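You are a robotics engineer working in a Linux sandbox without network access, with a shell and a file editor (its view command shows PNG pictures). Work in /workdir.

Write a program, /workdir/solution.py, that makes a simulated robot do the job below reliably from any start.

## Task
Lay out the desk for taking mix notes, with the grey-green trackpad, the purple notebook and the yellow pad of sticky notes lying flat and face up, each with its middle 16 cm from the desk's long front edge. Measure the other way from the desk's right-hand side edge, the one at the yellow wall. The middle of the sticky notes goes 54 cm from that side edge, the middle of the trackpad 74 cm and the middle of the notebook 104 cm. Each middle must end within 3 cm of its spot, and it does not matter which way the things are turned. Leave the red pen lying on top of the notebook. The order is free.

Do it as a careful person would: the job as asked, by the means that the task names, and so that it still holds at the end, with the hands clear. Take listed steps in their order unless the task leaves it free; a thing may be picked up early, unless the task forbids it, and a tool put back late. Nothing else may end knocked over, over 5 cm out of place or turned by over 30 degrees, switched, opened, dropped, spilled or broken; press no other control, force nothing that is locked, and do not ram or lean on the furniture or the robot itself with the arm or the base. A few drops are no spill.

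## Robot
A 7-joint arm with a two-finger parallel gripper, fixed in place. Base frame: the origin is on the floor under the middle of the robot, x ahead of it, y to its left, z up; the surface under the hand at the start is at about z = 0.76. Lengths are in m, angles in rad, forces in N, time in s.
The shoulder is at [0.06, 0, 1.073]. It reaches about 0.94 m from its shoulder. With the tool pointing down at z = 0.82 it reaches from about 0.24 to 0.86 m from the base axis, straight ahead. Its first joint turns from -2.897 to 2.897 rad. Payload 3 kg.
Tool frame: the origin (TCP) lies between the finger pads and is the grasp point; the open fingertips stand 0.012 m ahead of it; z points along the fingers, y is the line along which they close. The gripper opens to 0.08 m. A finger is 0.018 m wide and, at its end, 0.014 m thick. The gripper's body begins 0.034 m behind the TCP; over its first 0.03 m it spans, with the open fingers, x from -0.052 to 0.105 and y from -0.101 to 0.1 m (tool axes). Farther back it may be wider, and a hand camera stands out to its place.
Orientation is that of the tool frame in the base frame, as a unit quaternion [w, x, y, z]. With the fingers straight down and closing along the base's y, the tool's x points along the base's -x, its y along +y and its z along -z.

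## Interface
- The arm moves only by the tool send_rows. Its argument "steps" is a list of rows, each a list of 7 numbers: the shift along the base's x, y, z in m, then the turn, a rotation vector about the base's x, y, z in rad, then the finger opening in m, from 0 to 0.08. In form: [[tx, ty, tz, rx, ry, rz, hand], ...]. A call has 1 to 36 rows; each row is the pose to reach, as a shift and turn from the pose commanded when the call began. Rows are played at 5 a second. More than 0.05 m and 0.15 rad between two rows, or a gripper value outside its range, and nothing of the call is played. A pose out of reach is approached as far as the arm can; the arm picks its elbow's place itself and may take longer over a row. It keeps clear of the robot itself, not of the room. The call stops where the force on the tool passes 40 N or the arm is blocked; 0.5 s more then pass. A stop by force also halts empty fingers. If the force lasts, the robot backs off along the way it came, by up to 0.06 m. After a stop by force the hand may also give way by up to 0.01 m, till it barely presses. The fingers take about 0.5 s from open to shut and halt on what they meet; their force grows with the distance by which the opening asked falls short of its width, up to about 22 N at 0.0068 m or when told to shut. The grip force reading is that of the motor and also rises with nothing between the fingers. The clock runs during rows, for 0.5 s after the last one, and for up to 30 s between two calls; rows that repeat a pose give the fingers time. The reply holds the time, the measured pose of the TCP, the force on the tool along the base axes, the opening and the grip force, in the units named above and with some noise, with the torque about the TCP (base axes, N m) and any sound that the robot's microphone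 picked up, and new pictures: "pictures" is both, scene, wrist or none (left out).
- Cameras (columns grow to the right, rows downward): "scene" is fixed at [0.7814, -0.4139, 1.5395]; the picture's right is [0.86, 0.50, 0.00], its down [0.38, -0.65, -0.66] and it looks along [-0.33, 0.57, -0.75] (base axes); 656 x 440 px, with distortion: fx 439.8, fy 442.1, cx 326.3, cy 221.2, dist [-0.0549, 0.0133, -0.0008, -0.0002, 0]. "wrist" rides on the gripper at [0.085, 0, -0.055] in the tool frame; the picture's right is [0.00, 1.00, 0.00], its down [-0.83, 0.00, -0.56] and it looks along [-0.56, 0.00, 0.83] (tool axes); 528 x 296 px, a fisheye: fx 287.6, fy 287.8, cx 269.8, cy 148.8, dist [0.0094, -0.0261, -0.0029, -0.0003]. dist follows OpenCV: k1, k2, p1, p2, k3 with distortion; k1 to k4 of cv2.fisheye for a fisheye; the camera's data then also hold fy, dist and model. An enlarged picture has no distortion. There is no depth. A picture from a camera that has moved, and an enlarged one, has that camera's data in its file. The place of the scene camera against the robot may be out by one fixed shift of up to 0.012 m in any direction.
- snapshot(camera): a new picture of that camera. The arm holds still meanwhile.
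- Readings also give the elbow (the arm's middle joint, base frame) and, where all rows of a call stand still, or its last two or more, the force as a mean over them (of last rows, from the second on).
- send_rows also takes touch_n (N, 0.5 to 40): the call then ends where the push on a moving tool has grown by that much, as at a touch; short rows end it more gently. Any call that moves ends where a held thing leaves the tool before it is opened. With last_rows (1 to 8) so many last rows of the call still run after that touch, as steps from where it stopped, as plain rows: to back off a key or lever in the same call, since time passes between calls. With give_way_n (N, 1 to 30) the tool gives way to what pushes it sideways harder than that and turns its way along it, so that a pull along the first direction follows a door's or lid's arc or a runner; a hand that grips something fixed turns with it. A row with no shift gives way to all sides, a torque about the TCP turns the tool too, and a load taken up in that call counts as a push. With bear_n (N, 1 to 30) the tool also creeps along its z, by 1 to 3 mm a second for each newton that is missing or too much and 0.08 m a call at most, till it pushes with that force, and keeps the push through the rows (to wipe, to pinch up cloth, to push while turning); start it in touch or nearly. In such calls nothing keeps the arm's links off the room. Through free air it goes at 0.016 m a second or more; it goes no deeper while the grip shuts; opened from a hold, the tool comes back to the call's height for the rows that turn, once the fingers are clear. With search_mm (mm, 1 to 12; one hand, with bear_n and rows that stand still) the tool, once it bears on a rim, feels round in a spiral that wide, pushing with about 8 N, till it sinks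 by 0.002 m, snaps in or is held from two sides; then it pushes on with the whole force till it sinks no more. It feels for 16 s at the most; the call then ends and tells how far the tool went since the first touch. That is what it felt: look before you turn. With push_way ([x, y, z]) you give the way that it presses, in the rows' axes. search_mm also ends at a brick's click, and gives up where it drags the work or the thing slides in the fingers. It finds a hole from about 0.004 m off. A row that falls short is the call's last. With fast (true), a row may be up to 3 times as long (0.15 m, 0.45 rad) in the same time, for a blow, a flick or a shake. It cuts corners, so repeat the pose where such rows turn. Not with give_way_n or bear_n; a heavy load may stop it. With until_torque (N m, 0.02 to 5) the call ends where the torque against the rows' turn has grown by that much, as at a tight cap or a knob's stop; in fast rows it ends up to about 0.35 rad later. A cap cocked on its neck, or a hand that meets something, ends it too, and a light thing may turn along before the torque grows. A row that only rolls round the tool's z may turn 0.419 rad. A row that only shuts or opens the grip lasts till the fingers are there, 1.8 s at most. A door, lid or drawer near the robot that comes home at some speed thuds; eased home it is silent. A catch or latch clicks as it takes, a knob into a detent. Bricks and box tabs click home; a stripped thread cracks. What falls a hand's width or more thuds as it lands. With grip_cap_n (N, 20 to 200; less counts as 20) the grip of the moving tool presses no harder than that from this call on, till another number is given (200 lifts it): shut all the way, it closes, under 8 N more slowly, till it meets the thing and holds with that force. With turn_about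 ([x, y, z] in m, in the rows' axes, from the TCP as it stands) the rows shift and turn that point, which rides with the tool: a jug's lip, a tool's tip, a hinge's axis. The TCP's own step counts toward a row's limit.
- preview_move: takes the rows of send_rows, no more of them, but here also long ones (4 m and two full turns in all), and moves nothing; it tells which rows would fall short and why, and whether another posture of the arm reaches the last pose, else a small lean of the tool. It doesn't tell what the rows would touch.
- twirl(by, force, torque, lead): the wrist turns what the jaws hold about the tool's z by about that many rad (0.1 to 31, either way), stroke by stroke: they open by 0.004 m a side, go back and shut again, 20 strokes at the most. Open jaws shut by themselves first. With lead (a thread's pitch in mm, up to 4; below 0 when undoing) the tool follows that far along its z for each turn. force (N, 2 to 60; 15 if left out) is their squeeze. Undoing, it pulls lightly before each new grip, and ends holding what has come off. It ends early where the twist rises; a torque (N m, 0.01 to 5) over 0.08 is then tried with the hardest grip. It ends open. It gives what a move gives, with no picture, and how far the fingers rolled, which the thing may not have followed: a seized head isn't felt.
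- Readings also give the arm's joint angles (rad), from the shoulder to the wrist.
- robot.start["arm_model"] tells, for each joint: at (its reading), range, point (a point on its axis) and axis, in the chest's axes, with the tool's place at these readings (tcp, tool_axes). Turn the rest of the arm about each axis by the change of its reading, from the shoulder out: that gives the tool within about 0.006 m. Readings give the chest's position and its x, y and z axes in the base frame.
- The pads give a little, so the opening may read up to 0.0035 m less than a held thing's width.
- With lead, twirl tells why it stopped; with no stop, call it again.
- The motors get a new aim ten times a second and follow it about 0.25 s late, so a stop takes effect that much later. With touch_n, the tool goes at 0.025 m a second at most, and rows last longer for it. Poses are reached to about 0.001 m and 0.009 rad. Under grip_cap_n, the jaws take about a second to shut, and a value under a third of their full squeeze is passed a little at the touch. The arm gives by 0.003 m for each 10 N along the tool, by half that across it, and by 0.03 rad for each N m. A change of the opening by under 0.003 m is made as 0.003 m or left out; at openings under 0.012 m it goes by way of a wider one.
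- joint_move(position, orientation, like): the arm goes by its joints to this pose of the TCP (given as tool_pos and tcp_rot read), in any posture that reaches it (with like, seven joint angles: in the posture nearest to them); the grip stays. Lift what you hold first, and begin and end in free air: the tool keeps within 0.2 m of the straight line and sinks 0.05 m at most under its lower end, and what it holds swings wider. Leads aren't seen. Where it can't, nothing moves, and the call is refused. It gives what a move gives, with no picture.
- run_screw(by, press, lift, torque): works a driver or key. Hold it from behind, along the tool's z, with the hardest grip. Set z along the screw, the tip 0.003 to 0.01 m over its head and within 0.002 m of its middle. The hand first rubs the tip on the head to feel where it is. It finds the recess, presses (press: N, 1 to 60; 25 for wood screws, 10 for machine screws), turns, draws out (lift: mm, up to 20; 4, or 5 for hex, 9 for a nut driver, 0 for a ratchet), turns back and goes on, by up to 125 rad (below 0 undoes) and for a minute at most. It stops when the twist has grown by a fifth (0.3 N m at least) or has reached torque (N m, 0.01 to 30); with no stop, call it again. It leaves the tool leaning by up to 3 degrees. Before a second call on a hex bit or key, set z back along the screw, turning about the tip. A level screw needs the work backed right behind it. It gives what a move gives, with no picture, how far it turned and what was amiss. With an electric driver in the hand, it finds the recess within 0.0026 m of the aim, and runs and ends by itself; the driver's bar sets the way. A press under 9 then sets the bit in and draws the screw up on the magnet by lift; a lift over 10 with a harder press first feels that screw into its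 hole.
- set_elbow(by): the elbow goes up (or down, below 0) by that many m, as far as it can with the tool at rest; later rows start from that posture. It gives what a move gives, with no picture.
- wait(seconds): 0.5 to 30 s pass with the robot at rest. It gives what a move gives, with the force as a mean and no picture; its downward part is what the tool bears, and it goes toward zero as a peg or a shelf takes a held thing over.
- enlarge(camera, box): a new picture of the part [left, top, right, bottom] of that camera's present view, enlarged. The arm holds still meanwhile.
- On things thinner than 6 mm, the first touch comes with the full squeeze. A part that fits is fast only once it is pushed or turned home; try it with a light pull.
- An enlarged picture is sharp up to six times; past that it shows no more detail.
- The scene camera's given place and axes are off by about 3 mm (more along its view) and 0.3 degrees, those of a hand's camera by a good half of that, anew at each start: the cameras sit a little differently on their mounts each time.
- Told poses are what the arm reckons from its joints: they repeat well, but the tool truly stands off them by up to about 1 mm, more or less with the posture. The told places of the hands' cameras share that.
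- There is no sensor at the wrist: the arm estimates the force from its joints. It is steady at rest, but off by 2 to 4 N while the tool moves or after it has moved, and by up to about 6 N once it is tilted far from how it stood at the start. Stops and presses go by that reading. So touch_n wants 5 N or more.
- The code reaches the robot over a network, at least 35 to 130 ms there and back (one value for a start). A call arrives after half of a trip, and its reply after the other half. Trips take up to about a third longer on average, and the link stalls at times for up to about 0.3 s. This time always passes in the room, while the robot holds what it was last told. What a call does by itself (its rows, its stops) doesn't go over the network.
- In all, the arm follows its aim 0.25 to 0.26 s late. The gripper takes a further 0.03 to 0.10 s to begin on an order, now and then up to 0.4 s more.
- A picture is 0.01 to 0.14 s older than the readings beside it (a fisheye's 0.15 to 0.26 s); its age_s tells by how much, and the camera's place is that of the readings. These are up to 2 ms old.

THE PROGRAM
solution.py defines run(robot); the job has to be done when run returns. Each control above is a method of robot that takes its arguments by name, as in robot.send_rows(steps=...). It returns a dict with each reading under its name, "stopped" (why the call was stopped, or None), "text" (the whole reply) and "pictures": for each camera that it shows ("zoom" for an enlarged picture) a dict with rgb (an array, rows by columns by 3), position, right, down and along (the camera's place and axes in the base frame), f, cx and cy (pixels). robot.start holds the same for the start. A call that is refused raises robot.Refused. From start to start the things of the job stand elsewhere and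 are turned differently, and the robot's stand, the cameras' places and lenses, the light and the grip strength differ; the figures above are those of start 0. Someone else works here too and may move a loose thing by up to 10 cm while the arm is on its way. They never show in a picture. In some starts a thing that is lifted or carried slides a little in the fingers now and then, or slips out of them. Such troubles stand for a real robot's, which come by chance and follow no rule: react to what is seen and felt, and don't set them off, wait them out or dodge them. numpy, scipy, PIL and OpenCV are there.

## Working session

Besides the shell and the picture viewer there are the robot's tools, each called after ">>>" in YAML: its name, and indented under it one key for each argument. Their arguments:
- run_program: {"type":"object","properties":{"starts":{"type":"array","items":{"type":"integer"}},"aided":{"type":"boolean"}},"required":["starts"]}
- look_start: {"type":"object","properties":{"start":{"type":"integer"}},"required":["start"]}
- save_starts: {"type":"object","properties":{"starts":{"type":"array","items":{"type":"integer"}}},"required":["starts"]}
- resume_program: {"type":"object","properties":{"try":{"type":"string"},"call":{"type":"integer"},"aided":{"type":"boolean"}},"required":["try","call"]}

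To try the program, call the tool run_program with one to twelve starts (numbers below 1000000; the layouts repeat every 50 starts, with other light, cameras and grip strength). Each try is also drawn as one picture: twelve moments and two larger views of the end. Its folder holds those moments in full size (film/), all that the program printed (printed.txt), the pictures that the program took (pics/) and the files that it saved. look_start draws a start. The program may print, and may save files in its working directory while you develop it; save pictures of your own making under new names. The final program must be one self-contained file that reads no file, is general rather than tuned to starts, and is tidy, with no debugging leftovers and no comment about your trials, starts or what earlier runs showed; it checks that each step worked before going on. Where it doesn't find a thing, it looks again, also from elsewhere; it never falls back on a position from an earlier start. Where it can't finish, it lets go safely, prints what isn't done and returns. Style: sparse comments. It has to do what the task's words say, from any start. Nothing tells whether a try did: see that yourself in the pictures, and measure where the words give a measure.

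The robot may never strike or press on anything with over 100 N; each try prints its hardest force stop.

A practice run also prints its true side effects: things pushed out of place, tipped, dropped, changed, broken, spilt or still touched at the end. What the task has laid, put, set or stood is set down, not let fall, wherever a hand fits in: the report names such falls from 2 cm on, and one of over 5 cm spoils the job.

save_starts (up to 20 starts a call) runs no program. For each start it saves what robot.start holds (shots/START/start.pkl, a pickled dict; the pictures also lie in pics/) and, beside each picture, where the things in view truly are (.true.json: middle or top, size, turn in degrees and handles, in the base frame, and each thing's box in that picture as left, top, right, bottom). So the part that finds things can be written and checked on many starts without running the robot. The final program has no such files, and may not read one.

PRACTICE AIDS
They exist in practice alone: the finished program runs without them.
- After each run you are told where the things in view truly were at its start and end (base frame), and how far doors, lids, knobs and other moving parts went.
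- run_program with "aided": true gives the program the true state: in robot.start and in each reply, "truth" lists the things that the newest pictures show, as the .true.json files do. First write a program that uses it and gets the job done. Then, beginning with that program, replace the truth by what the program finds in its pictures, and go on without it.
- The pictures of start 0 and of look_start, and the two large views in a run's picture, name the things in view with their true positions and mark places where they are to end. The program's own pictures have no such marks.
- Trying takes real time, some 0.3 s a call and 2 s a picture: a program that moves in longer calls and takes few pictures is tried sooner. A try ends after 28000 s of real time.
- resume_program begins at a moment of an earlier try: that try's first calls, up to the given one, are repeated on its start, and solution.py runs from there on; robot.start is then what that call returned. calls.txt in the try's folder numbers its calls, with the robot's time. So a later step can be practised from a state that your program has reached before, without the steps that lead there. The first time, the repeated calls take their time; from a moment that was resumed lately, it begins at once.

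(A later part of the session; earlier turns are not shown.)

```bash
cd /workdir && ls -la . src dev && cat build.sh && cat src/a_head.py src/b_arm.py src/c_shapes.py
```

```text
.:
total 100
drwxr-xr-x 10 agent agent  4096 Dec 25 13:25 .
drwxr-xr-x 22 root  root   4096 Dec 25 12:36 ..
drwxr-xr-x  2 agent agent  4096 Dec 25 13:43 __pycache__
-rwxr-xr-x  1 agent agent   158 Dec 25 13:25 build.sh
drwxr-xr-x  2 agent agent  4096 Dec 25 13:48 dev
drwxr-xr-x  2 agent agent  4096 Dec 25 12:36 pics
drwxr-xr-x 24 agent agent  4096 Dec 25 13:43 runs
drwxr-xr-x 37 agent agent  4096 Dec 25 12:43 shots
-rw-r--r--  1 agent agent 49181 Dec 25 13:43 solution.py
drwxr-xr-x  2 agent agent  4096 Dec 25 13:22 src
drwxr-xr-x  2 agent agent  4096 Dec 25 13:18 src_old
drwxr-xr-x  3 agent agent  4096 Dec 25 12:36 start0
-rw-r--r--  1 agent agent   605 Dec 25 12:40 summ.py

dev:
total 52
drwxr-xr-x  2 agent agent 4096 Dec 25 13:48 .
drwxr-xr-x 10 agent agent 4096 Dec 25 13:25 ..
-rw-r--r--  1 agent agent 1264 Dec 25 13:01 collect.py
-rw-r--r--  1 agent agent 2695 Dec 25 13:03 common.py
-rw-r--r--  1 agent agent  941 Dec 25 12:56 e1.py
-rw-r--r--  1 agent agent 1285 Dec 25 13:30 e2.py
-rw-r--r--  1 agent agent 2213 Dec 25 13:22 evalv.py
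-rw-r--r--  1 agent agent 2192 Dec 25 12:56 lib.py
-rwxr-xr-x  1 agent agent  147 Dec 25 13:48 logs.sh
-rwxr-xr-x  1 agent agent  641 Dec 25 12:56 show.sh
-rw-r--r--  1 agent agent 2156 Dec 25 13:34 simplan.py
-rw-r--r--  1 agent agent  450 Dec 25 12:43 summ.py
-rw-r--r--  1 agent agent 3232 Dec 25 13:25 wrap.py

src:
total 68
drwxr-xr-x  2 agent agent  4096 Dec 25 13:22 .
drwxr-xr-x 10 agent agent  4096 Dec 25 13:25 ..
-rw-r--r--  1 agent agent  1990 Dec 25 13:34 a_head.py
-rw-r--r--  1 agent agent  4400 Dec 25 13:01 b_arm.py
-rw-r--r--  1 agent agent  1762 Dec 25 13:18 c_shapes.py
-rw-r--r--  1 agent agent 14272 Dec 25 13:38 d_vision.py
-rw-r--r--  1 agent agent 13550 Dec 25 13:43 e_plan.py
-rw-r--r--  1 agent agent  9975 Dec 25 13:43 f_job.py
#!/bin/bash
cd /workdir; cat src/*.py > solution.py; [ "$1" = dev ] && cat dev/wrap.py >> solution.py; python3 -m py_compile solution.py && wc -l solution.py
"""Lay out the desk for mix notes: slide trackpad, notebook and sticky notes to
their spots and lay the pen on the notebook."""
from dataclasses import dataclass, replace
from functools import lru_cache
from itertools import product

import cv2
import numpy as np
from scipy import ndimage
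from scipy.optimize import least_squares
from scipy.spatial.transform import Rotation

DESK_Z = 0.76
SHOULDER = np.array([0.06, 0.0, 1.073])
TIP = 0.0125  # fingertips ahead of the TCP
OPEN = 0.08
FRONT_GAP = 0.16
SIDE_GAP = {"sticky notes": 0.54, "trackpad": 0.74, "notebook": 1.04}
ORDER = ("notebook", "pen", "sticky notes", "trackpad")
CLOSE, GOOD = 0.012, 0.02  # misses that need no move, and that still count as in place
ROOM = 0.04  # kept free round things that the fingers must still get at
SKIM, CARRY, HOVER = 0.002, 0.028, 0.08  # heights of the fingertips
PRESS = 0.003  # aimed this far into a thing, the fingers bear on it with about 7 N
SIZE = {  # length, width, height
    "notebook": (0.21, 0.155, 0.013),
    "trackpad": (0.16, 0.115, 0.009),
    "sticky notes": (0.076, 0.076, 0.01),
    "pen": (0.142, 0.012, 0.01),
    "keyboard": (0.419, 0.115, 0.007),
    "ball": (0.046, 0.046, 0.044),
}
PEN_BARREL = (0.08, 0.008, 0.006)  # the red part
PEN_OFFSET = 0.023  # from its middle to the middle of the pen
BALL_RADIUS, BALL_HEIGHT = 0.0275, 0.035
TRACKBALL = (0.155, 0.106, 0.031)  # the ball's housing without its low flanks
SYNTH = (0.4, 1.2, 0.062)


class Trouble(Exception):
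    """A step did not go as planned."""


def unit(angle):
    return np.array([np.cos(angle), np.sin(angle)])


def heading(vector):
    return float(np.arctan2(vector[1], vector[0]))


def left_of(vector):
    return np.array([-vector[1], vector[0]])


def wrap(angle, period=2 * np.pi):
    return (angle + period / 2) % period - period / 2


def length(vector):
    return float(np.linalg.norm(vector))


def azimuth(point):
    return heading(np.asarray(point)[:2] - SHOULDER[:2])

DEBUG = {}

# ---------------------------------------------------------------- the arm

@dataclass
class Pose:
    """TCP, turn about the vertical, and the horizontal way the fingers lean (rad)."""
    pos: np.ndarray
    yaw: float
    lean: np.ndarray

    @property
    def rot(self):
        lean = Rotation.from_rotvec([self.lean[1], -self.lean[0], 0.0])
        return lean * Rotation.from_euler("yz", [np.pi, self.yaw])

    def shifted(self, xy=(0.0, 0.0), z=0.0):
        return replace(self, pos=self.pos + [xy[0], xy[1], z])

    def towards(self, other, share):
        return Pose(self.pos + share * (other.pos - self.pos),
                    self.yaw + share * (other.yaw - self.yaw),
                    self.lean + share * (other.lean - self.lean))

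    def in_reach(self):
        along = self.rot.apply([0.0, 0.0, 1.0])
        flange = self.pos - 0.207 * along - SHOULDER
        axial = flange @ along
        wrist = np.hypot(length(flange - axial * along) - 0.088, axial)
        return 0.25 < wrist < 0.711 and -1.75 < self.yaw - azimuth(self.pos) < 3.35


def wrist_yaw(yaw, point):
    """The same direction, counted within the range of the last joint."""
    middle = azimuth(point) + 0.8
    return middle + wrap(yaw - middle)


class Arm:
    def __init__(self, robot):
        self.robot = robot
        self.reply = robot.start
        self.pose = self.measured(0.0)
        self.grip = OPEN
        camera = robot.start["pictures"]["wrist"]
        to_tool = self.pose.rot.inv()
        self.camera_at = to_tool.apply(camera["position"] - self.pose.pos)
        along = to_tool.apply(camera["along"])
        self.camera_tilt = float(np.arctan2(-along[0], along[2]))

    def measured(self, near_yaw):
        w, x, y, z = self.reply["tcp_rot"]
        rot = Rotation.from_quat([x, y, z, w])
        along = rot.apply([0.0, 0.0, 1.0])
        lean = np.arccos(np.clip(-along[2], -1, 1)) * unit(heading(along))
        upright = Rotation.from_rotvec([-lean[1], lean[0], 0.0]) * rot
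        yaw = heading(upright.apply([-1.0, 0.0, 0.0]))
        return Pose(np.array(self.reply["tool_pos"], float), near_yaw + wrap(yaw - near_yaw), lean)

    def play(self, poses, grip, **options):
        """One call; False where it was stopped or fell short."""
        back = self.pose.rot.inv()
        rows = [[*map(float, p.pos - self.pose.pos), *map(float, (p.rot * back).as_rotvec()),
                 float(grip)] for p in poses]
        self.reply = self.robot.send_rows(steps=rows, **options)
        self.grip = grip
        if self.reply["stopped"] or "out of reach" in self.reply["text"]:
            self.pose = self.measured(min(poses, key=lambda p: length(
                p.pos - self.reply["tool_pos"])).yaw)
            return False
        self.pose = poses[-1]
        return True

    def go(self, *targets, grip=None, step=0.04, hold=0, **options):
        poses, last = [], self.pose
        for target in targets:
            turn = abs(target.yaw - last.yaw) + length(target.lean - last.lean)
            count = int(np.ceil(max(length(target.pos - last.pos) / step, turn / 0.13, 1)))
            poses += [last.towards(target, (i + 1) / count) for i in range(count)]
            last = target
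        poses += [last] * hold
        grip = self.grip if grip is None else grip
        while poses:
            count = 36 if abs(last.yaw - self.pose.yaw) < 2 else 20
            if not self.play(poses[:count], grip, **options):
                return False
            poses = poses[count:]
        return True

    def photo(self):
        return View(self.robot.snapshot(camera="wrist")["pictures"]["wrist"], self.pose, self.grip)

    def viewpoint(self, target, distance, tilt=0.15, yaw=None):
        """A pose from which the camera sees the target, as steeply as the reach allows."""
        yaw = azimuth(target) if yaw is None else wrist_yaw(yaw, target)
        ahead, out = unit(yaw), unit(azimuth(target))
        for slant in np.arange(0.0, 1.0, 0.04):
            pose = Pose(np.zeros(3), yaw, (tilt - self.camera_tilt) * ahead + slant * out)
            sight = pose.rot.apply([-np.sin(self.camera_tilt), 0.0, np.cos(self.camera_tilt)])
            pose.pos = np.array([*target[:2], DESK_Z]) - distance * sight - pose.rot.apply(self.camera_at)
            if pose.in_reach():
                return pose
        raise Trouble("no viewpoint within reach")


# ---------------------------------------------------------------- shapes

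@dataclass
class Box:
    """A thing lying `base` over the desk; its length runs along `angle`."""
    centre: np.ndarray
    angle: float
    size: tuple
    base: float = 0.0

    @property
    def top(self):
        return self.base + self.size[2]

    @property
    def axes(self):
        return np.array([unit(self.angle), left_of(unit(self.angle))])

    @property
    def half(self):
        return np.array(self.size[:2]) / 2

    def sides(self):
        """Outward normal, distance from the middle and half length of each side."""
        return [(sign * self.axes[k], self.half[k], self.half[1 - k])
                for k, sign in product((0, 1), (1, -1))]

    def outside(self, xy):
        return (np.abs((xy - self.centre) @ self.axes.T) - self.half).max(-1)

    def distance(self, points):
        return np.maximum(self.outside(points[..., :2]), points[..., 2] - DESK_Z - self.top)

    def gap(self, other, centres):
        """Free space to another box, were this one at each of the centres."""
        axes = np.vstack([self.axes, other.axes])
        reach = sum(np.abs(axes @ box.axes.T) @ box.half for box in (self, other))
        return (np.abs((centres - other.centre) @ axes.T) - reach).max(-1)


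@dataclass
class Desk:
    """Origin at the front right corner; `along` runs to the left, `back` away from the robot."""
    corner: np.ndarray
    back: np.ndarray

    @property
    def along(self):
        return left_of(self.back)

    def point(self, u, v):
        return self.corner + np.multiply.outer(u, self.along) + np.multiply.outer(v, self.back)

    def measure(self, xy):
        return (xy - self.corner) @ np.array([self.along, self.back]).T
```

```bash
cd /workdir && cat src/d_vision.py
```

```text
# ---------------------------------------------------------------- seeing

def ramp(value, low, high):
    return np.clip((value - low) / (high - low), 0, 1)


def chroma(rgb):
    """Log ratios of red and of blue to green."""
    log = np.log(rgb + 6)
    return log[..., 0] - log[..., 1], log[..., 2] - log[..., 1]


def likeness(name, rgb):
    """How much each pixel has the colour of the named thing, 0 to 1."""
    r, b = chroma(rgb)
    bright = rgb[..., 1]
    if name in ("notebook", "ball"):
        return ramp(r, 0.06, 0.22) * ramp(b, 0.12, 0.34)
    if name == "trackpad":
        return (ramp(-(r + b) / 2, 0.02, 0.18) * ramp(-b, 0.0, 0.16)
                * ramp(b - r, -0.52, -0.4) * ramp(bright, 235, 215))
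    if name == "sticky notes":
        pale = ramp(bright, 200, 235) * ramp(-b, 0.1, 0.2)
        return np.maximum(ramp(r - b, 0.35, 0.5), pale) * ramp(r, 0.32, 0.22) * ramp(b, -1.1, -0.9)
    if name == "pen":
        return (ramp(r, 0.3, 0.55) * ramp(b / (abs(r) + 0.01), 0.7, 0.4) * ramp(b, -0.5, -0.35)
                * ramp(rgb[..., 0] - bright, 12, 28))
    if name == "keyboard":
        frame = ramp(b - r, 0.2, 0.45) * ramp(r, 0.1, 0.0)
        return cv2.morphologyEx(frame, cv2.MORPH_CLOSE, np.ones((15, 15), np.uint8))
    if name == "wall":
        return ramp(r, 0.35, 0.55) * ramp(-b, 0.2, 0.35)
    if name == "floor":
        return ramp(0.4 * r - b, 0.0, 0.16) * ramp(r, -0.05, 0.03)
    raise KeyError(name)


class View:
    """A wrist picture that can be read at any places in the room."""

    def __init__(self, picture, pose, grip):
        self.picture = picture
        self.eye = np.asarray(picture["position"], float)
        self.rgb = cv2.GaussianBlur(picture["rgb"].astype(np.float32), (0, 0), 0.7)
        self.maps = {}
        hidden = np.zeros(self.rgb.shape[:2], np.uint8)
        for side in (1, -1):
            finger = [(x, side * (grip / 2 + y), z) for x, (y, z) in product((-0.011, 0.011), (
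                (0, TIP), (0.015, TIP), (0, -0.006), (0.027, -0.022), (0.027, -0.034), (0.01, -0.034)))]
            outline = np.stack(self.project(pose.pos + pose.rot.apply(finger)), -1)
            cv2.fillConvexPoly(hidden, cv2.convexHull(outline.astype(np.int32)), 1)
        self.clear = 1 - cv2.dilate(hidden, np.ones((17, 17), np.uint8))

    def project(self, points):
        camera = self.picture
        x, y, z = ((points - self.eye) @ np.asarray(camera[k]) for k in ("right", "down", "along"))
        radius = np.hypot(x, y) + 1e-9
        angle = np.minimum(np.arctan2(radius, z), 1.4)
        bent = angle * np.polyval([*camera["dist"][::-1], 1.0], angle ** 2) / radius
        return camera["cx"] + camera["f"] * bent * x, camera["cy"] + camera["fy"] * bent * y

    def balanced(self, gains):
        self.rgb, self.maps = self.rgb * np.float32(gains), {}
        return self

    def read(self, xy, height, name=None):
        """Colour, or likeness to a thing, at a grid of places, and which of them are in sight."""
        if name and name not in self.maps:
            self.maps[name] = likeness(name, self.rgb)
        points = np.concatenate([xy, np.full((*xy.shape[:-1], 1), DESK_Z + height)], -1)
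        x, y = (c.astype(np.float32) for c in self.project(points))
        image = self.maps[name] if name else self.rgb
        return (cv2.remap(image, x, y, cv2.INTER_LINEAR, borderMode=cv2.BORDER_REPLICATE),
                cv2.remap(self.clear, x, y, cv2.INTER_NEAREST) > 0)


def grid(origin, first, firsts, second, seconds):
    return (origin + np.multiply.outer(firsts, first)[:, None]
            + np.multiply.outer(seconds, second)[None])


def colour_map(views, name, xy, height):
    """Mean likeness over the views, and where any of them saw."""
    total = count = 0.0
    for view in views:
        like, seen = view.read(xy, height, name)
        total, count = total + like * seen, count + seen
    return total / np.maximum(count, 1), count > 0


def best_step(profiles, width):
    """Index and size of the largest fall in each row."""
    kernel = np.r_[np.ones(width), 0.0, -np.ones(width)] / width
    falls = ndimage.correlate1d(profiles, kernel, axis=-1, mode="nearest")
    return falls.argmax(-1), falls.max(-1)


def find_front_edge(views):
    """Unit normal into the desk and offset of its front edge, or None."""
    span = np.arange(-0.9, 0.9, 0.006)
    xy = grid(np.zeros(2), unit(0), span[span > -0.1], unit(np.pi / 2), span)
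    floor, seen = colour_map(views, "floor", xy, 0.0)
    seen &= colour_map(views, "wall", xy, 0.0)[0] < 0.3
    places, votes = xy[seen], floor[seen] - 0.5
    band = np.r_[np.ones(16), -np.ones(16)]
    found = []
    for angle in np.radians(np.arange(-75, 75.1, 1.0)):
        bins = np.clip(places @ unit(angle) / 0.006, 0, 150).astype(int)
        score = ndimage.correlate1d(np.bincount(bins, votes, 151), band)[30:125]
        found.append((score.max(), angle, (score.argmax() + 30) * 0.006))
    _, angle, offset = max(found)
    for reach in (0.05, 0.02):
        normal, across = unit(angle), np.arange(-reach, reach, 0.001)
        marks = []
        for view in views:
            # from before the edge the desk's front face would pass for its top
            if view.eye[:2] @ normal < offset - 0.01:
                continue
            along = view.eye[:2] @ left_of(normal) + np.arange(-0.55, 0.55, 0.002)
            xy = grid(offset * normal, left_of(normal), along, normal, across)
            rgb, seen = view.read(xy, 0.0)
            r, b = chroma(cv2.blur(rgb, (1, 9)))
            index, size = best_step(np.clip(0.5 * r - b, -0.3, 0.6), 8)
            good = np.flatnonzero(seen.all(1) & (size > 0.06))[::4]
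            marks += list(xy[good, index[good]])
        if len(marks) < 30:
            return None
        marks = np.array(marks)
        fit = least_squares(lambda p: marks @ unit(p[0]) - p[1], [angle, offset],
                            loss="cauchy", f_scale=reach / 10)
        angle, offset = fit.x
    return (unit(angle), offset) if (abs(fit.fun) < 0.004).sum() >= 30 else None


def find_side_edge(views, desk):
    """Where the desk ends at the yellow wall, measured along it, or None."""
    u, v = np.arange(-1.3, 0.5, 0.002), np.arange(0.03, 0.6, 0.005)
    xy = grid(desk.corner, desk.back, v, desk.along, u)
    ends = []
    for view in views:
        wall, seen = view.read(xy, 0.0, "wall")
        index, size = best_step(wall, 20)
        good = ndimage.minimum_filter1d(seen, 21, axis=1)[np.arange(len(v)), index] & (size > 0.6)
        # the wall's colour bleeds into the dark desk; its brightness ends more sharply
        red = view.read(xy, 0.0)[0][..., 0]
        falls = ndimage.correlate1d(red, [1, 1, 1, 0, -1, -1, -1], axis=1)
        falls[abs(u - u[index, None] + 0.004) > 0.016] = -np.inf
        ends += list(u[falls.argmax(1)[good]])
    # things on the desk hide the edge and so seem to lie beyond it: take the nearest line
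    ends = np.sort(ends)[::-1]
    for end in ends:
        close = ends[(ends <= end) & (ends > end - 0.007)]
        if len(close) >= 12:
            return float(np.median(ends[abs(ends - np.median(close)) < 0.006]))
    return None


def white_balance(views, desk):
    """Gains that make the desk's top grey."""
    xy = grid(desk.corner, desk.along, np.arange(0.4, 1.4, 0.01),
              desk.back, np.arange(0.03, 0.33, 0.01))
    r, b = chroma(np.vstack([rgb[seen] for rgb, seen in (view.read(xy, 0.0) for view in views)]))
    return np.exp([-np.median(r), 0.0, -np.median(b)])


def find_synth(view, desk):
    """The synthesiser, from the front of its white keys, or None."""
    u, v = np.arange(0.5, 1.2, 0.004), np.arange(0.7, 0.3, -0.001)
    rgb, seen = view.read(grid(desk.corner, desk.along, u, desk.back, v), SYNTH[2] - 0.008)
    white = rgb.min(-1)
    index, size = best_step(white / np.percentile(white, 85), 8)
    seen = ndimage.minimum_filter1d(seen, 25, axis=1)[np.arange(len(u)), index]
    fronts = v[index[seen & (size > 0.45)]]
    if len(fronts) < 25 or (abs(fronts - np.median(fronts)) < 0.005).mean() < 0.6:
        return None
    return Box(desk.point(1.0, np.median(fronts) + SYNTH[0] / 2), heading(desk.back), SYNTH)


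def match_box(views, name, xy, size, angles, allowed):
    """Score and place of the best patch of the thing's colour with other colours round it."""
    like, seen = colour_map(views, name, xy, size[2])
    votes = ((like - 0.25) * seen).astype(np.float32)
    cell, ring = length(xy[1, 0] - xy[0, 0]), 0.014
    count = int(np.hypot(size[0] / 2 + ring, size[1] / 2 + ring) / cell) + 1
    steps = np.arange(-count, count + 1)
    patch = grid(np.zeros(2), xy[1, 0] - xy[0, 0], steps, xy[0, 1] - xy[0, 0], steps)
    best = (-np.inf, None)
    for angle in angles:
        out = Box(np.zeros(2), angle, size).outside(patch)
        body = ramp(out, cell / 2, -cell / 2)
        inner, outer = body * (out > -ring), ramp(out, 0.0, 0.005) * (out < ring)
        kernel = 0.5 * body / body.sum() + inner / inner.sum() - outer / outer.sum()
        score = cv2.filter2D(votes, -1, kernel.astype(np.float32), borderType=cv2.BORDER_CONSTANT)
        at = np.unravel_index((score * allowed).argmax(), score.shape)
        if score[at] > best[0]:
            best = (float(score[at]), Box(xy[at], float(angle), size))
    return best


def edge_marks(view, name, box, reach):
    """For each side, the places where the thing's colour ends, and how many could be seen."""
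    across = np.arange(-reach, reach, 0.0005)
    found = []
    for normal, offset, half in box.sides():
        middle = box.centre + offset * normal
        along = np.arange(-max(half - 0.008, 0.001), max(half - 0.008, 0.001), 0.001)
        xy = grid(middle, left_of(normal), along, normal, across)
        faces_eye = (view.eye[:2] - middle) @ normal > 0
        like, seen = view.read(xy, box.top - faces_eye * min(box.size[2] / 2, 0.005), name)
        index, size = best_step(cv2.blur(like, (1, 7)), 8)
        good = np.flatnonzero(seen.all(1) & (size > 0.2))
        found.append((xy[good, index[good]], int(seen.all(1).sum())))
    return found


def still_there(view, name, box):
    """Whether the thing has its outline at the box, as far as the view shows it."""
    if name == "pen":
        box = Box(box.centre - PEN_OFFSET * unit(box.angle), box.angle, PEN_BARREL, box.base)
    counts = np.array([(len(marks), seen) for marks, seen in edge_marks(view, name, box, 0.008)])
    return all(seen < 25 or good > 0.4 * seen for good, seen in counts.reshape(2, 2, 2).sum(1))


def fit_outline(view, name, box):
    """The box moved onto the edges seen in one view, or None if too few are seen."""
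    for reach in (0.014, 0.008):
        marks = [marks[::3] for marks, _ in edge_marks(view, name, box, reach)]
        sides = np.repeat(np.arange(4), [len(m) for m in marks])
        if np.bincount(sides // 2, minlength=2).min() < 6:
            return None
        marks = np.vstack(marks)
        turns = np.array([0, np.pi, np.pi / 2, -np.pi / 2])[sides]

        def misfit(p):
            off = ((marks - p[:2]) * unit(p[2] + turns).T).sum(1) - box.half[sides // 2] - p[3]
            return np.r_[off, 2 * p[3]]

        p = least_squares(misfit, [*box.centre, box.angle, 0.0], loss="soft_l1", f_scale=0.001).x
        box = Box(p[:2], float(p[2]), box.size)
    return box if still_there(view, name, box) else None


def fit_pen(view, barrel):
    """The whole pen from its red barrel; the dark grip and the point lie beyond one end."""
    along, across = np.arange(-0.11, 0.11, 0.001), np.arange(-0.014, 0.0141, 0.001)
    centre, angle = barrel.centre, barrel.angle
    for _ in range(3):
        xy = grid(centre, unit(angle), along, left_of(unit(angle)), across)
        rgb, seen = view.read(xy, barrel.top)
        weight = likeness("pen", rgb) * seen * (abs(along) < 0.06)[:, None]
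        width = weight.sum(1)
        rows = np.flatnonzero(width > 0.4 * np.median(width[abs(along) < 0.035]) + 0.5)
        if len(rows) < 45 or not seen[rows[0] - 4:rows[-1] + 5, len(across) // 2].all():
            return None
        slope, shift = np.polyfit(along[rows], weight[rows] @ across / width[rows], 1)
        middle = along[rows[[0, -1]]].mean()
        centre = centre + middle * unit(angle) + (shift + slope * middle) * left_of(unit(angle))
        angle += np.arctan(slope)
    shade = np.log(rgb.sum(-1) + 20)
    flanks = shade[:, :4].mean(1, keepdims=True), shade[:, -4:].mean(1, keepdims=True)
    core = shade[:, abs(across) < 0.0045]
    ridge = np.maximum(core - np.maximum(*flanks), np.minimum(*flanks) - core).clip(0).max(1)
    ridge = np.minimum(ridge, 0.5) * seen.all(1)
    ahead, behind = (ridge[abs(side * along - 0.074) < 0.02].mean() for side in (1, -1))
    if behind > ahead:
        angle += np.pi
    return Box(centre + PEN_OFFSET * unit(angle), float(wrap(angle)), SIZE["pen"], barrel.base)


def find_thing(views, name, desk, known, near=None):
    """The named thing, anywhere on the desk's front part or round a given place, or None."""
    size = PEN_BARREL if name == "pen" else SIZE[name]
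    cell = 0.003 if name == "pen" else 0.004
    angles = np.arange(0, np.pi, 0.08)
    if name in ("keyboard", "ball"):
        angles = heading(desk.along) + np.arange(-0.2, 0.21, 0.05)
    if near is None:
        u, v = np.arange(0.36, 1.65, cell), np.arange(-0.05, 0.56, cell)
    else:
        reach = size[0] / 2 + 0.14
        u, v = (np.arange(c - reach, c + reach, cell) for c in desk.measure(near))
    xy = grid(desk.corner, desk.along, u, desk.back, v)
    allowed = known["notebook"].outside(xy) > 0.03 if name == "ball" and "notebook" in known else 1
    score, box = match_box(views, name, xy, size, angles, allowed)
    DEBUG[name] = score
    if score < (0.4 if name == "trackpad" else 0.55):
        return None
    if name == "pen":
        box.base = max([thing.top for other, thing in known.items()
                        if other != name and thing.outside(box.centre) < 0], default=0.0)
    for view in sorted(views, key=lambda view: length(view.eye[:2] - box.centre)):
        fitted = fit_pen(view, box) if name == "pen" else fit_outline(view, name, box)
        if fitted is not None:
            return fitted
    return None
```

```bash
cd /workdir && cat src/e_plan.py
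```

```text
# ---------------------------------------------------------------- planning

@dataclass
class Move:
    """Poses from the first contact to the last, the finger opening, and the way to let off."""
    poses: list
    grip: float
    off: tuple = (0.0, 0.0)


@lru_cache
def hand_points(grip):
    """Points on the fingers, the body and the camera, in the tool frame."""
    finger = ((0.0, 0.005, 0.0145), (0.004, 0.009, 0.0145), (0.01, 0.009, 0.0145),
              (0.018, 0.009, 0.0145), (0.027, 0.009, 0.021), (0.036, 0.009, 0.026))
    body = ((0.046, 0.018), (0.058, 0.026), (0.08, 0.033))
    points = [(a * wide, side * (grip / 2 + b * thick), rise) for (rise, wide, thick), a, b, side
              in product(finger, (-1, 0, 1), (0, 0.5, 1), (1, -1))]
    points += [(a * wide, y, rise) for (rise, wide), a, y
               in product(body, (-1, 0, 1), np.linspace(-0.102, 0.102, 19))]
    camera = ((-0.055, 0.06), (-0.042, 0.06), (-0.03, 0.06), (0.045, 0.07), (0.06, 0.07),
              (0.073, 0.073), (0.085, 0.066), (0.096, 0.059), (0.105, 0.07))
    points += [(x, y, rise) for (x, rise), y in product(camera, (-0.016, 0.0, 0.016))]
    return np.array(points) * [1, 1, -1] + [0, 0, TIP]


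def hand_at(pose, grip):
    return pose.pos + pose.rot.apply(hand_points(grip))


def stance(xy, height, yaw, pitch, roll, grip):
    """The pose with the fingertips round xy, the lowest of them this high over the desk."""
    lean = pitch * unit(yaw) + roll * left_of(unit(yaw))
    pose = Pose(np.zeros(3), wrist_yaw(yaw, xy), lean)
    tip = pose.rot.apply([0.0, 0.0, TIP])
    return pose.shifted(xy - tip[:2], DESK_Z + height - hand_at(pose, grip)[:, 2].min())


def beside(box, normal, xy, standoff, yaw, pitch, roll, grip):
    """The pose with the fingers just off one side of a box, level with xy along that side."""
    pose = stance(xy, 0.0, yaw, pitch, roll, grip)
    points = hand_at(pose, grip)
    low = points[points[:, 2] < DESK_Z + box.top + 0.005, :2]
    return pose.shifted((standoff - ((low - xy) @ normal).min()) * normal)


class Layout:
    """What is known of the desk, and the moves that it allows."""

    def __init__(self, desk):
        self.desk = desk
        self.things = {}
        self.synth = None

    def goal(self, name):
        return self.desk.point(SIDE_GAP[name], FRONT_GAP)

    def miss(self, name):
        return length(self.things[name].centre - self.goal(name))

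    def pen_laid(self):
        if not {"pen", "notebook"} <= set(self.things):
            return False
        pen = self.things["pen"]
        ends = pen.centre + np.outer([1, -1], pen.half[0] * unit(pen.angle))
        return self.things["notebook"].outside(ends).max() < 0.005

    def done(self, name, tolerance=CLOSE):
        if name == "pen":
            return self.pen_laid()
        return name in self.things and self.miss(name) < tolerance

    def obstacles(self, *but):
        boxes = {**self.things, "synth": self.synth}
        if "ball" in boxes:
            boxes["ball"] = Box(boxes["ball"].centre, heading(self.desk.back), TRACKBALL)
        return {name: box for name, box in boxes.items() if name not in but}

    def clearance(self, points, *but):
        gaps = [box.distance(points).min() for box in self.obstacles(*but).values()]
        if "ball" in self.things:
            ball = [*self.things["ball"].centre, DESK_Z + BALL_HEIGHT]
            gaps.append(np.linalg.norm(points - ball, axis=-1).min() - BALL_RADIUS)
        return min(gaps)

    def passable(self, poses, grip, margin, *but):
        """Whether the hand reaches these poses and clears all but the named things between."""
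        if not all(pose.in_reach() and pose.shifted(z=HOVER).in_reach() for pose in poses):
            return False
        for start, end in zip(poses, poses[1:] or poses):
            shares = np.linspace(0, 1, int(length(end.pos - start.pos) / 0.008) + 2)
            points = hand_at(start, grip) + np.outer(shares, end.pos - start.pos)[:, None]
            if self.clearance(points, *but) < margin:
                return False
        return True

    def load(self, name):
        """The thing and whatever rides on it."""
        pen = self.things.get("pen")
        return {name, "pen"} if pen and self.things[name].outside(pen.centre) < 0 else {name}

    def workable(self, name, poses, grip):
        return (self.passable(poses[:1], grip, 0.005, name)
                and self.passable(poses, grip, 0.005, *self.load(name)))

    def free(self, name, centres, *but):
        """Whether the thing could pass these places without closing in on others or the edge."""
        box = self.things[name]
        free = self.desk.measure(centres)[..., 1] > min(0.07, self.desk.measure(box.centre)[1] - 0.002)
        for other in self.obstacles(*self.load(name), *but).values():
            now = box.gap(other, box.centre)
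            free &= box.gap(other, centres) > (min(0.01, now - 0.002) if now > 0.006 else now - 0.006)
        return free

    def places(self, round_about):
        steps = np.arange(-0.45, 0.451, 0.01)
        return grid(round_about, self.desk.along, steps,
                    self.desk.back, steps[abs(steps) < 0.205]).reshape(-1, 2)

    def in_line(self, name, point, places, *but):
        shares = np.linspace(0, 1, 30)[:, None, None]
        return self.free(name, point + shares * (places - point), *but).all(0)

    def route(self, name, aim, *but):
        """The shortest free way for the thing with one bend at most, or None."""
        start = self.things[name].centre
        if self.in_line(name, start, aim[None], *but)[0]:
            return [aim]
        bends = self.places(aim)[::2]
        bends = bends[self.in_line(name, start, bends, *but) & self.in_line(name, aim, bends, *but)]
        if not len(bends):
            return None
        return [min(bends, key=lambda bend: length(bend - start) + length(bend - aim)), aim]

    def way_home(self, name):
        """The way to its spot, or as near as leaves room for the other work; None if it is there."""
        box, goal = self.things[name], self.goal(name)
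        places = self.places(goal)
        reach = np.linalg.norm(places - SHOULDER[:2], axis=1)
        places = places[(reach < max(0.75, length(goal - SHOULDER[:2]) + 0.02))
                        & (self.desk.measure(places)[:, 1] > 0.095) & self.free(name, places)]
        for other in {"pen", "trackpad"} & set(self.things) - self.load(name):
            if not self.done(other, GOOD):
                zone = self.things[other]
                zone = replace(zone, size=(0.04, 0.012)) if other == "pen" else zone
                places = places[box.gap(zone, places) > ROOM]
        if not len(places):
            return None
        places = places[np.argsort(np.linalg.norm(places - goal, axis=1))]
        way = self.route(name, places[0]) or list(places[self.in_line(name, box.centre, places)][:1])
        if way and length(way[-1] - box.centre) > (CLOSE if length(way[-1] - goal) < 0.001 else GOOD):
            return way
        return None

    def plan_drag(self, name, way):
        """Two fingertips on the thing's top, as near its middle as the arm reaches."""
        box = self.things[name]
        shifts = [np.zeros(2), *(corner - box.centre for corner in way)]
        steps = np.arange(-0.09, 0.091, 0.01)
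        spots = grid(box.centre, box.axes[0], steps, box.axes[1], steps).reshape(-1, 2)
        spots = spots[(box.outside(spots) < -0.02) & (self.desk.measure(spots)[:, 1] > 0.04)]
        grip = 0.06 if name == "notebook" else 0.02
        options = product(spots, (0.0, 0.2, 0.35, 0.44), (0.0, 0.4, -0.4, 0.8, -0.8, 1.2, -1.2, 1.6))
        for spot, pitch, turn in sorted(options, key=lambda o: length(o[0] - box.centre)
                                        + 0.08 * o[1] + 0.01 * abs(o[2])):
            yaw = azimuth(spot) + turn
            if box.outside(spot + np.outer([1, -1], (grip / 2 + 0.02) * left_of(unit(yaw)))).max() > 0:
                continue
            pose = stance(spot, box.top - PRESS, yaw, pitch, 0.0, grip)
            poses = [pose.shifted(shift) for shift in shifts]
            if self.workable(name, poses, grip):
                return Move(poses, grip)
        return None

    def plan_push(self, name, aim):
        """Fingers behind an edge: spread ones steer best, shut ones fit into a narrow gap."""
        box = self.things[name]
        to_aim = aim - box.centre
        for grip, slant, longest, aside in ((0.06, 0.3, 0.16, 0.0), (0.03, 0.15, 0.08, 0.0),
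                                            (0.0, 0.0, 0.04, 0.0), (0.0, 0.0, 0.03, 0.02),
                                            (0.0, 0.0, 0.024, 0.04), (0.0, 0.0, 0.024, 0.058)):
            options = []
            for normal, offset, half in box.sides():
                way = unit(heading(-normal)
                           + np.clip(wrap(heading(to_aim) - heading(-normal)), -slant, slant))
                travels = np.arange(0.002, min(to_aim @ way, longest), 0.002)
                travel = 0.002 * self.free(name, box.centre + np.outer(travels, way)).cumprod().sum()
                if travel >= min(0.02, 0.5 * length(to_aim)) and half > grip / 2 + aside + 0.015:
                    options += [(travel, way, normal, box.centre + offset * normal + shift * left_of(normal))
                                for shift in {aside, -aside}]
            for travel, way, normal, xy in sorted(options, key=lambda option: -option[0]):
                yaws = [heading(normal), heading(-normal)] + [heading(self.desk.back)] * (grip == 0)
                rolls = (0.0,) if grip else (0.0, 0.1, -0.1, 0.18, -0.18)
                for standoff, pitch, roll, yaw in product((0.008, 0.004), (0.0, 0.2, -0.2, 0.35), rolls, yaws):
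                    pose = beside(box, normal, xy, standoff, yaw, pitch, roll, grip)
                    touch = pose.shifted(-standoff * normal)
                    poses = [pose, touch, touch.shifted(travel * way)]
                    if self.workable(name, poses, grip):
                        return Move(poses, grip, 0.004 * normal)
        return None

    def plan_pry(self):
        """Where no finger fits behind the trackpad, swing one side forward about the other."""
        box = self.things["trackpad"]
        to_goal = unit(heading(self.goal("trackpad") - box.centre))
        options = []
        for normal, offset, half in box.sides():
            ahead = left_of(normal) * np.sign(left_of(normal) @ to_goal)
            if ahead @ to_goal < 0.7:
                continue
            xy = box.centre + offset * normal + (half - 0.032) * ahead
            for pitch, yaw in product((0.0, -0.1), (heading(-normal), heading(normal))):
                roll = 0.21 * np.sign(-ahead @ left_of(unit(yaw)))
                pose = beside(box, normal, xy, 0.001, yaw, pitch, roll, 0.0)
                pressed = pose.shifted(-0.006 * normal)
                poses = [pose, pressed, pressed.shifted(0.075 * (ahead - 0.35 * normal))]
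                if self.passable(poses, 0.0, 0.0, "trackpad"):
                    room = self.clearance(hand_at(pose, 0.0), "trackpad", "ball") + 0.03 * pitch
                    options.append((room, Move(poses, 0.0, 0.004 * normal)))
        return max(options, key=lambda option: option[0])[1] if options else None

    def plan_carry(self, aim, height, angle):
        """Take the pen round the devices and lay it down, turned to the angle if the arm can."""
        pen = self.things["pen"]
        way = self.route("pen", aim, "notebook", "sticky notes") or [aim]
        yaws = sorted((pen.angle, pen.angle + np.pi), key=lambda yaw: abs(wrap(yaw - azimuth(pen.centre))))
        under = [name for name, box in self.things.items() if box.top == pen.base]
        for (grip, margin), shift, pitch, share, yaw in product(
                ((0.036, 0.005), (0.024, 0.002)), (0.0, -0.02, 0.02), (0.0, 0.2, -0.2, 0.35, -0.35),
                (1.0, 0.5, 0.0), yaws):
            turn = share * wrap(angle - pen.angle, np.pi)
            pick = stance(pen.centre + shift * unit(pen.angle), pen.base + SKIM, yaw, pitch, 0.0, grip)
            place = stance(aim + shift * unit(pen.angle + turn), height + SKIM, yaw + turn, pitch, 0.0, grip)
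            place.yaw = pick.yaw + turn
            lifted = [pick.shifted(corner - pen.centre, CARRY - pen.base) for corner in (pen.centre, *way)]
            poses = [pick, *lifted, place.shifted(z=CARRY - height), place]
            if (self.passable([pick], grip, margin, "pen", *under)
                    and self.passable(poses[1:], 0.012, 0.002, "pen", "notebook")):
                return Move(poses, grip)
        return None

    def plan_pen(self):
        """Lay the pen along the notebook; failing that, put it out of the notebook's way."""
        pen, notebook = self.things["pen"], self.things["notebook"]
        move = self.plan_carry(notebook.centre, notebook.top, notebook.angle)
        if move or self.done("notebook", GOOD):
            return move
        places = self.places(pen.centre)
        places = places[self.free("pen", places)]
        stops = [replace(notebook, centre=c) for c in np.linspace(notebook.centre, self.goal("notebook"), 6)]
        for box in (*stops, *self.obstacles("pen").values()):
            places = places[pen.gap(box, places) > ROOM]
        aim = min(places, key=lambda place: length(place - pen.centre), default=pen.centre)
        return self.plan_carry(aim, 0.0, pen.angle) if length(aim - pen.centre) > 0.015 else None
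```

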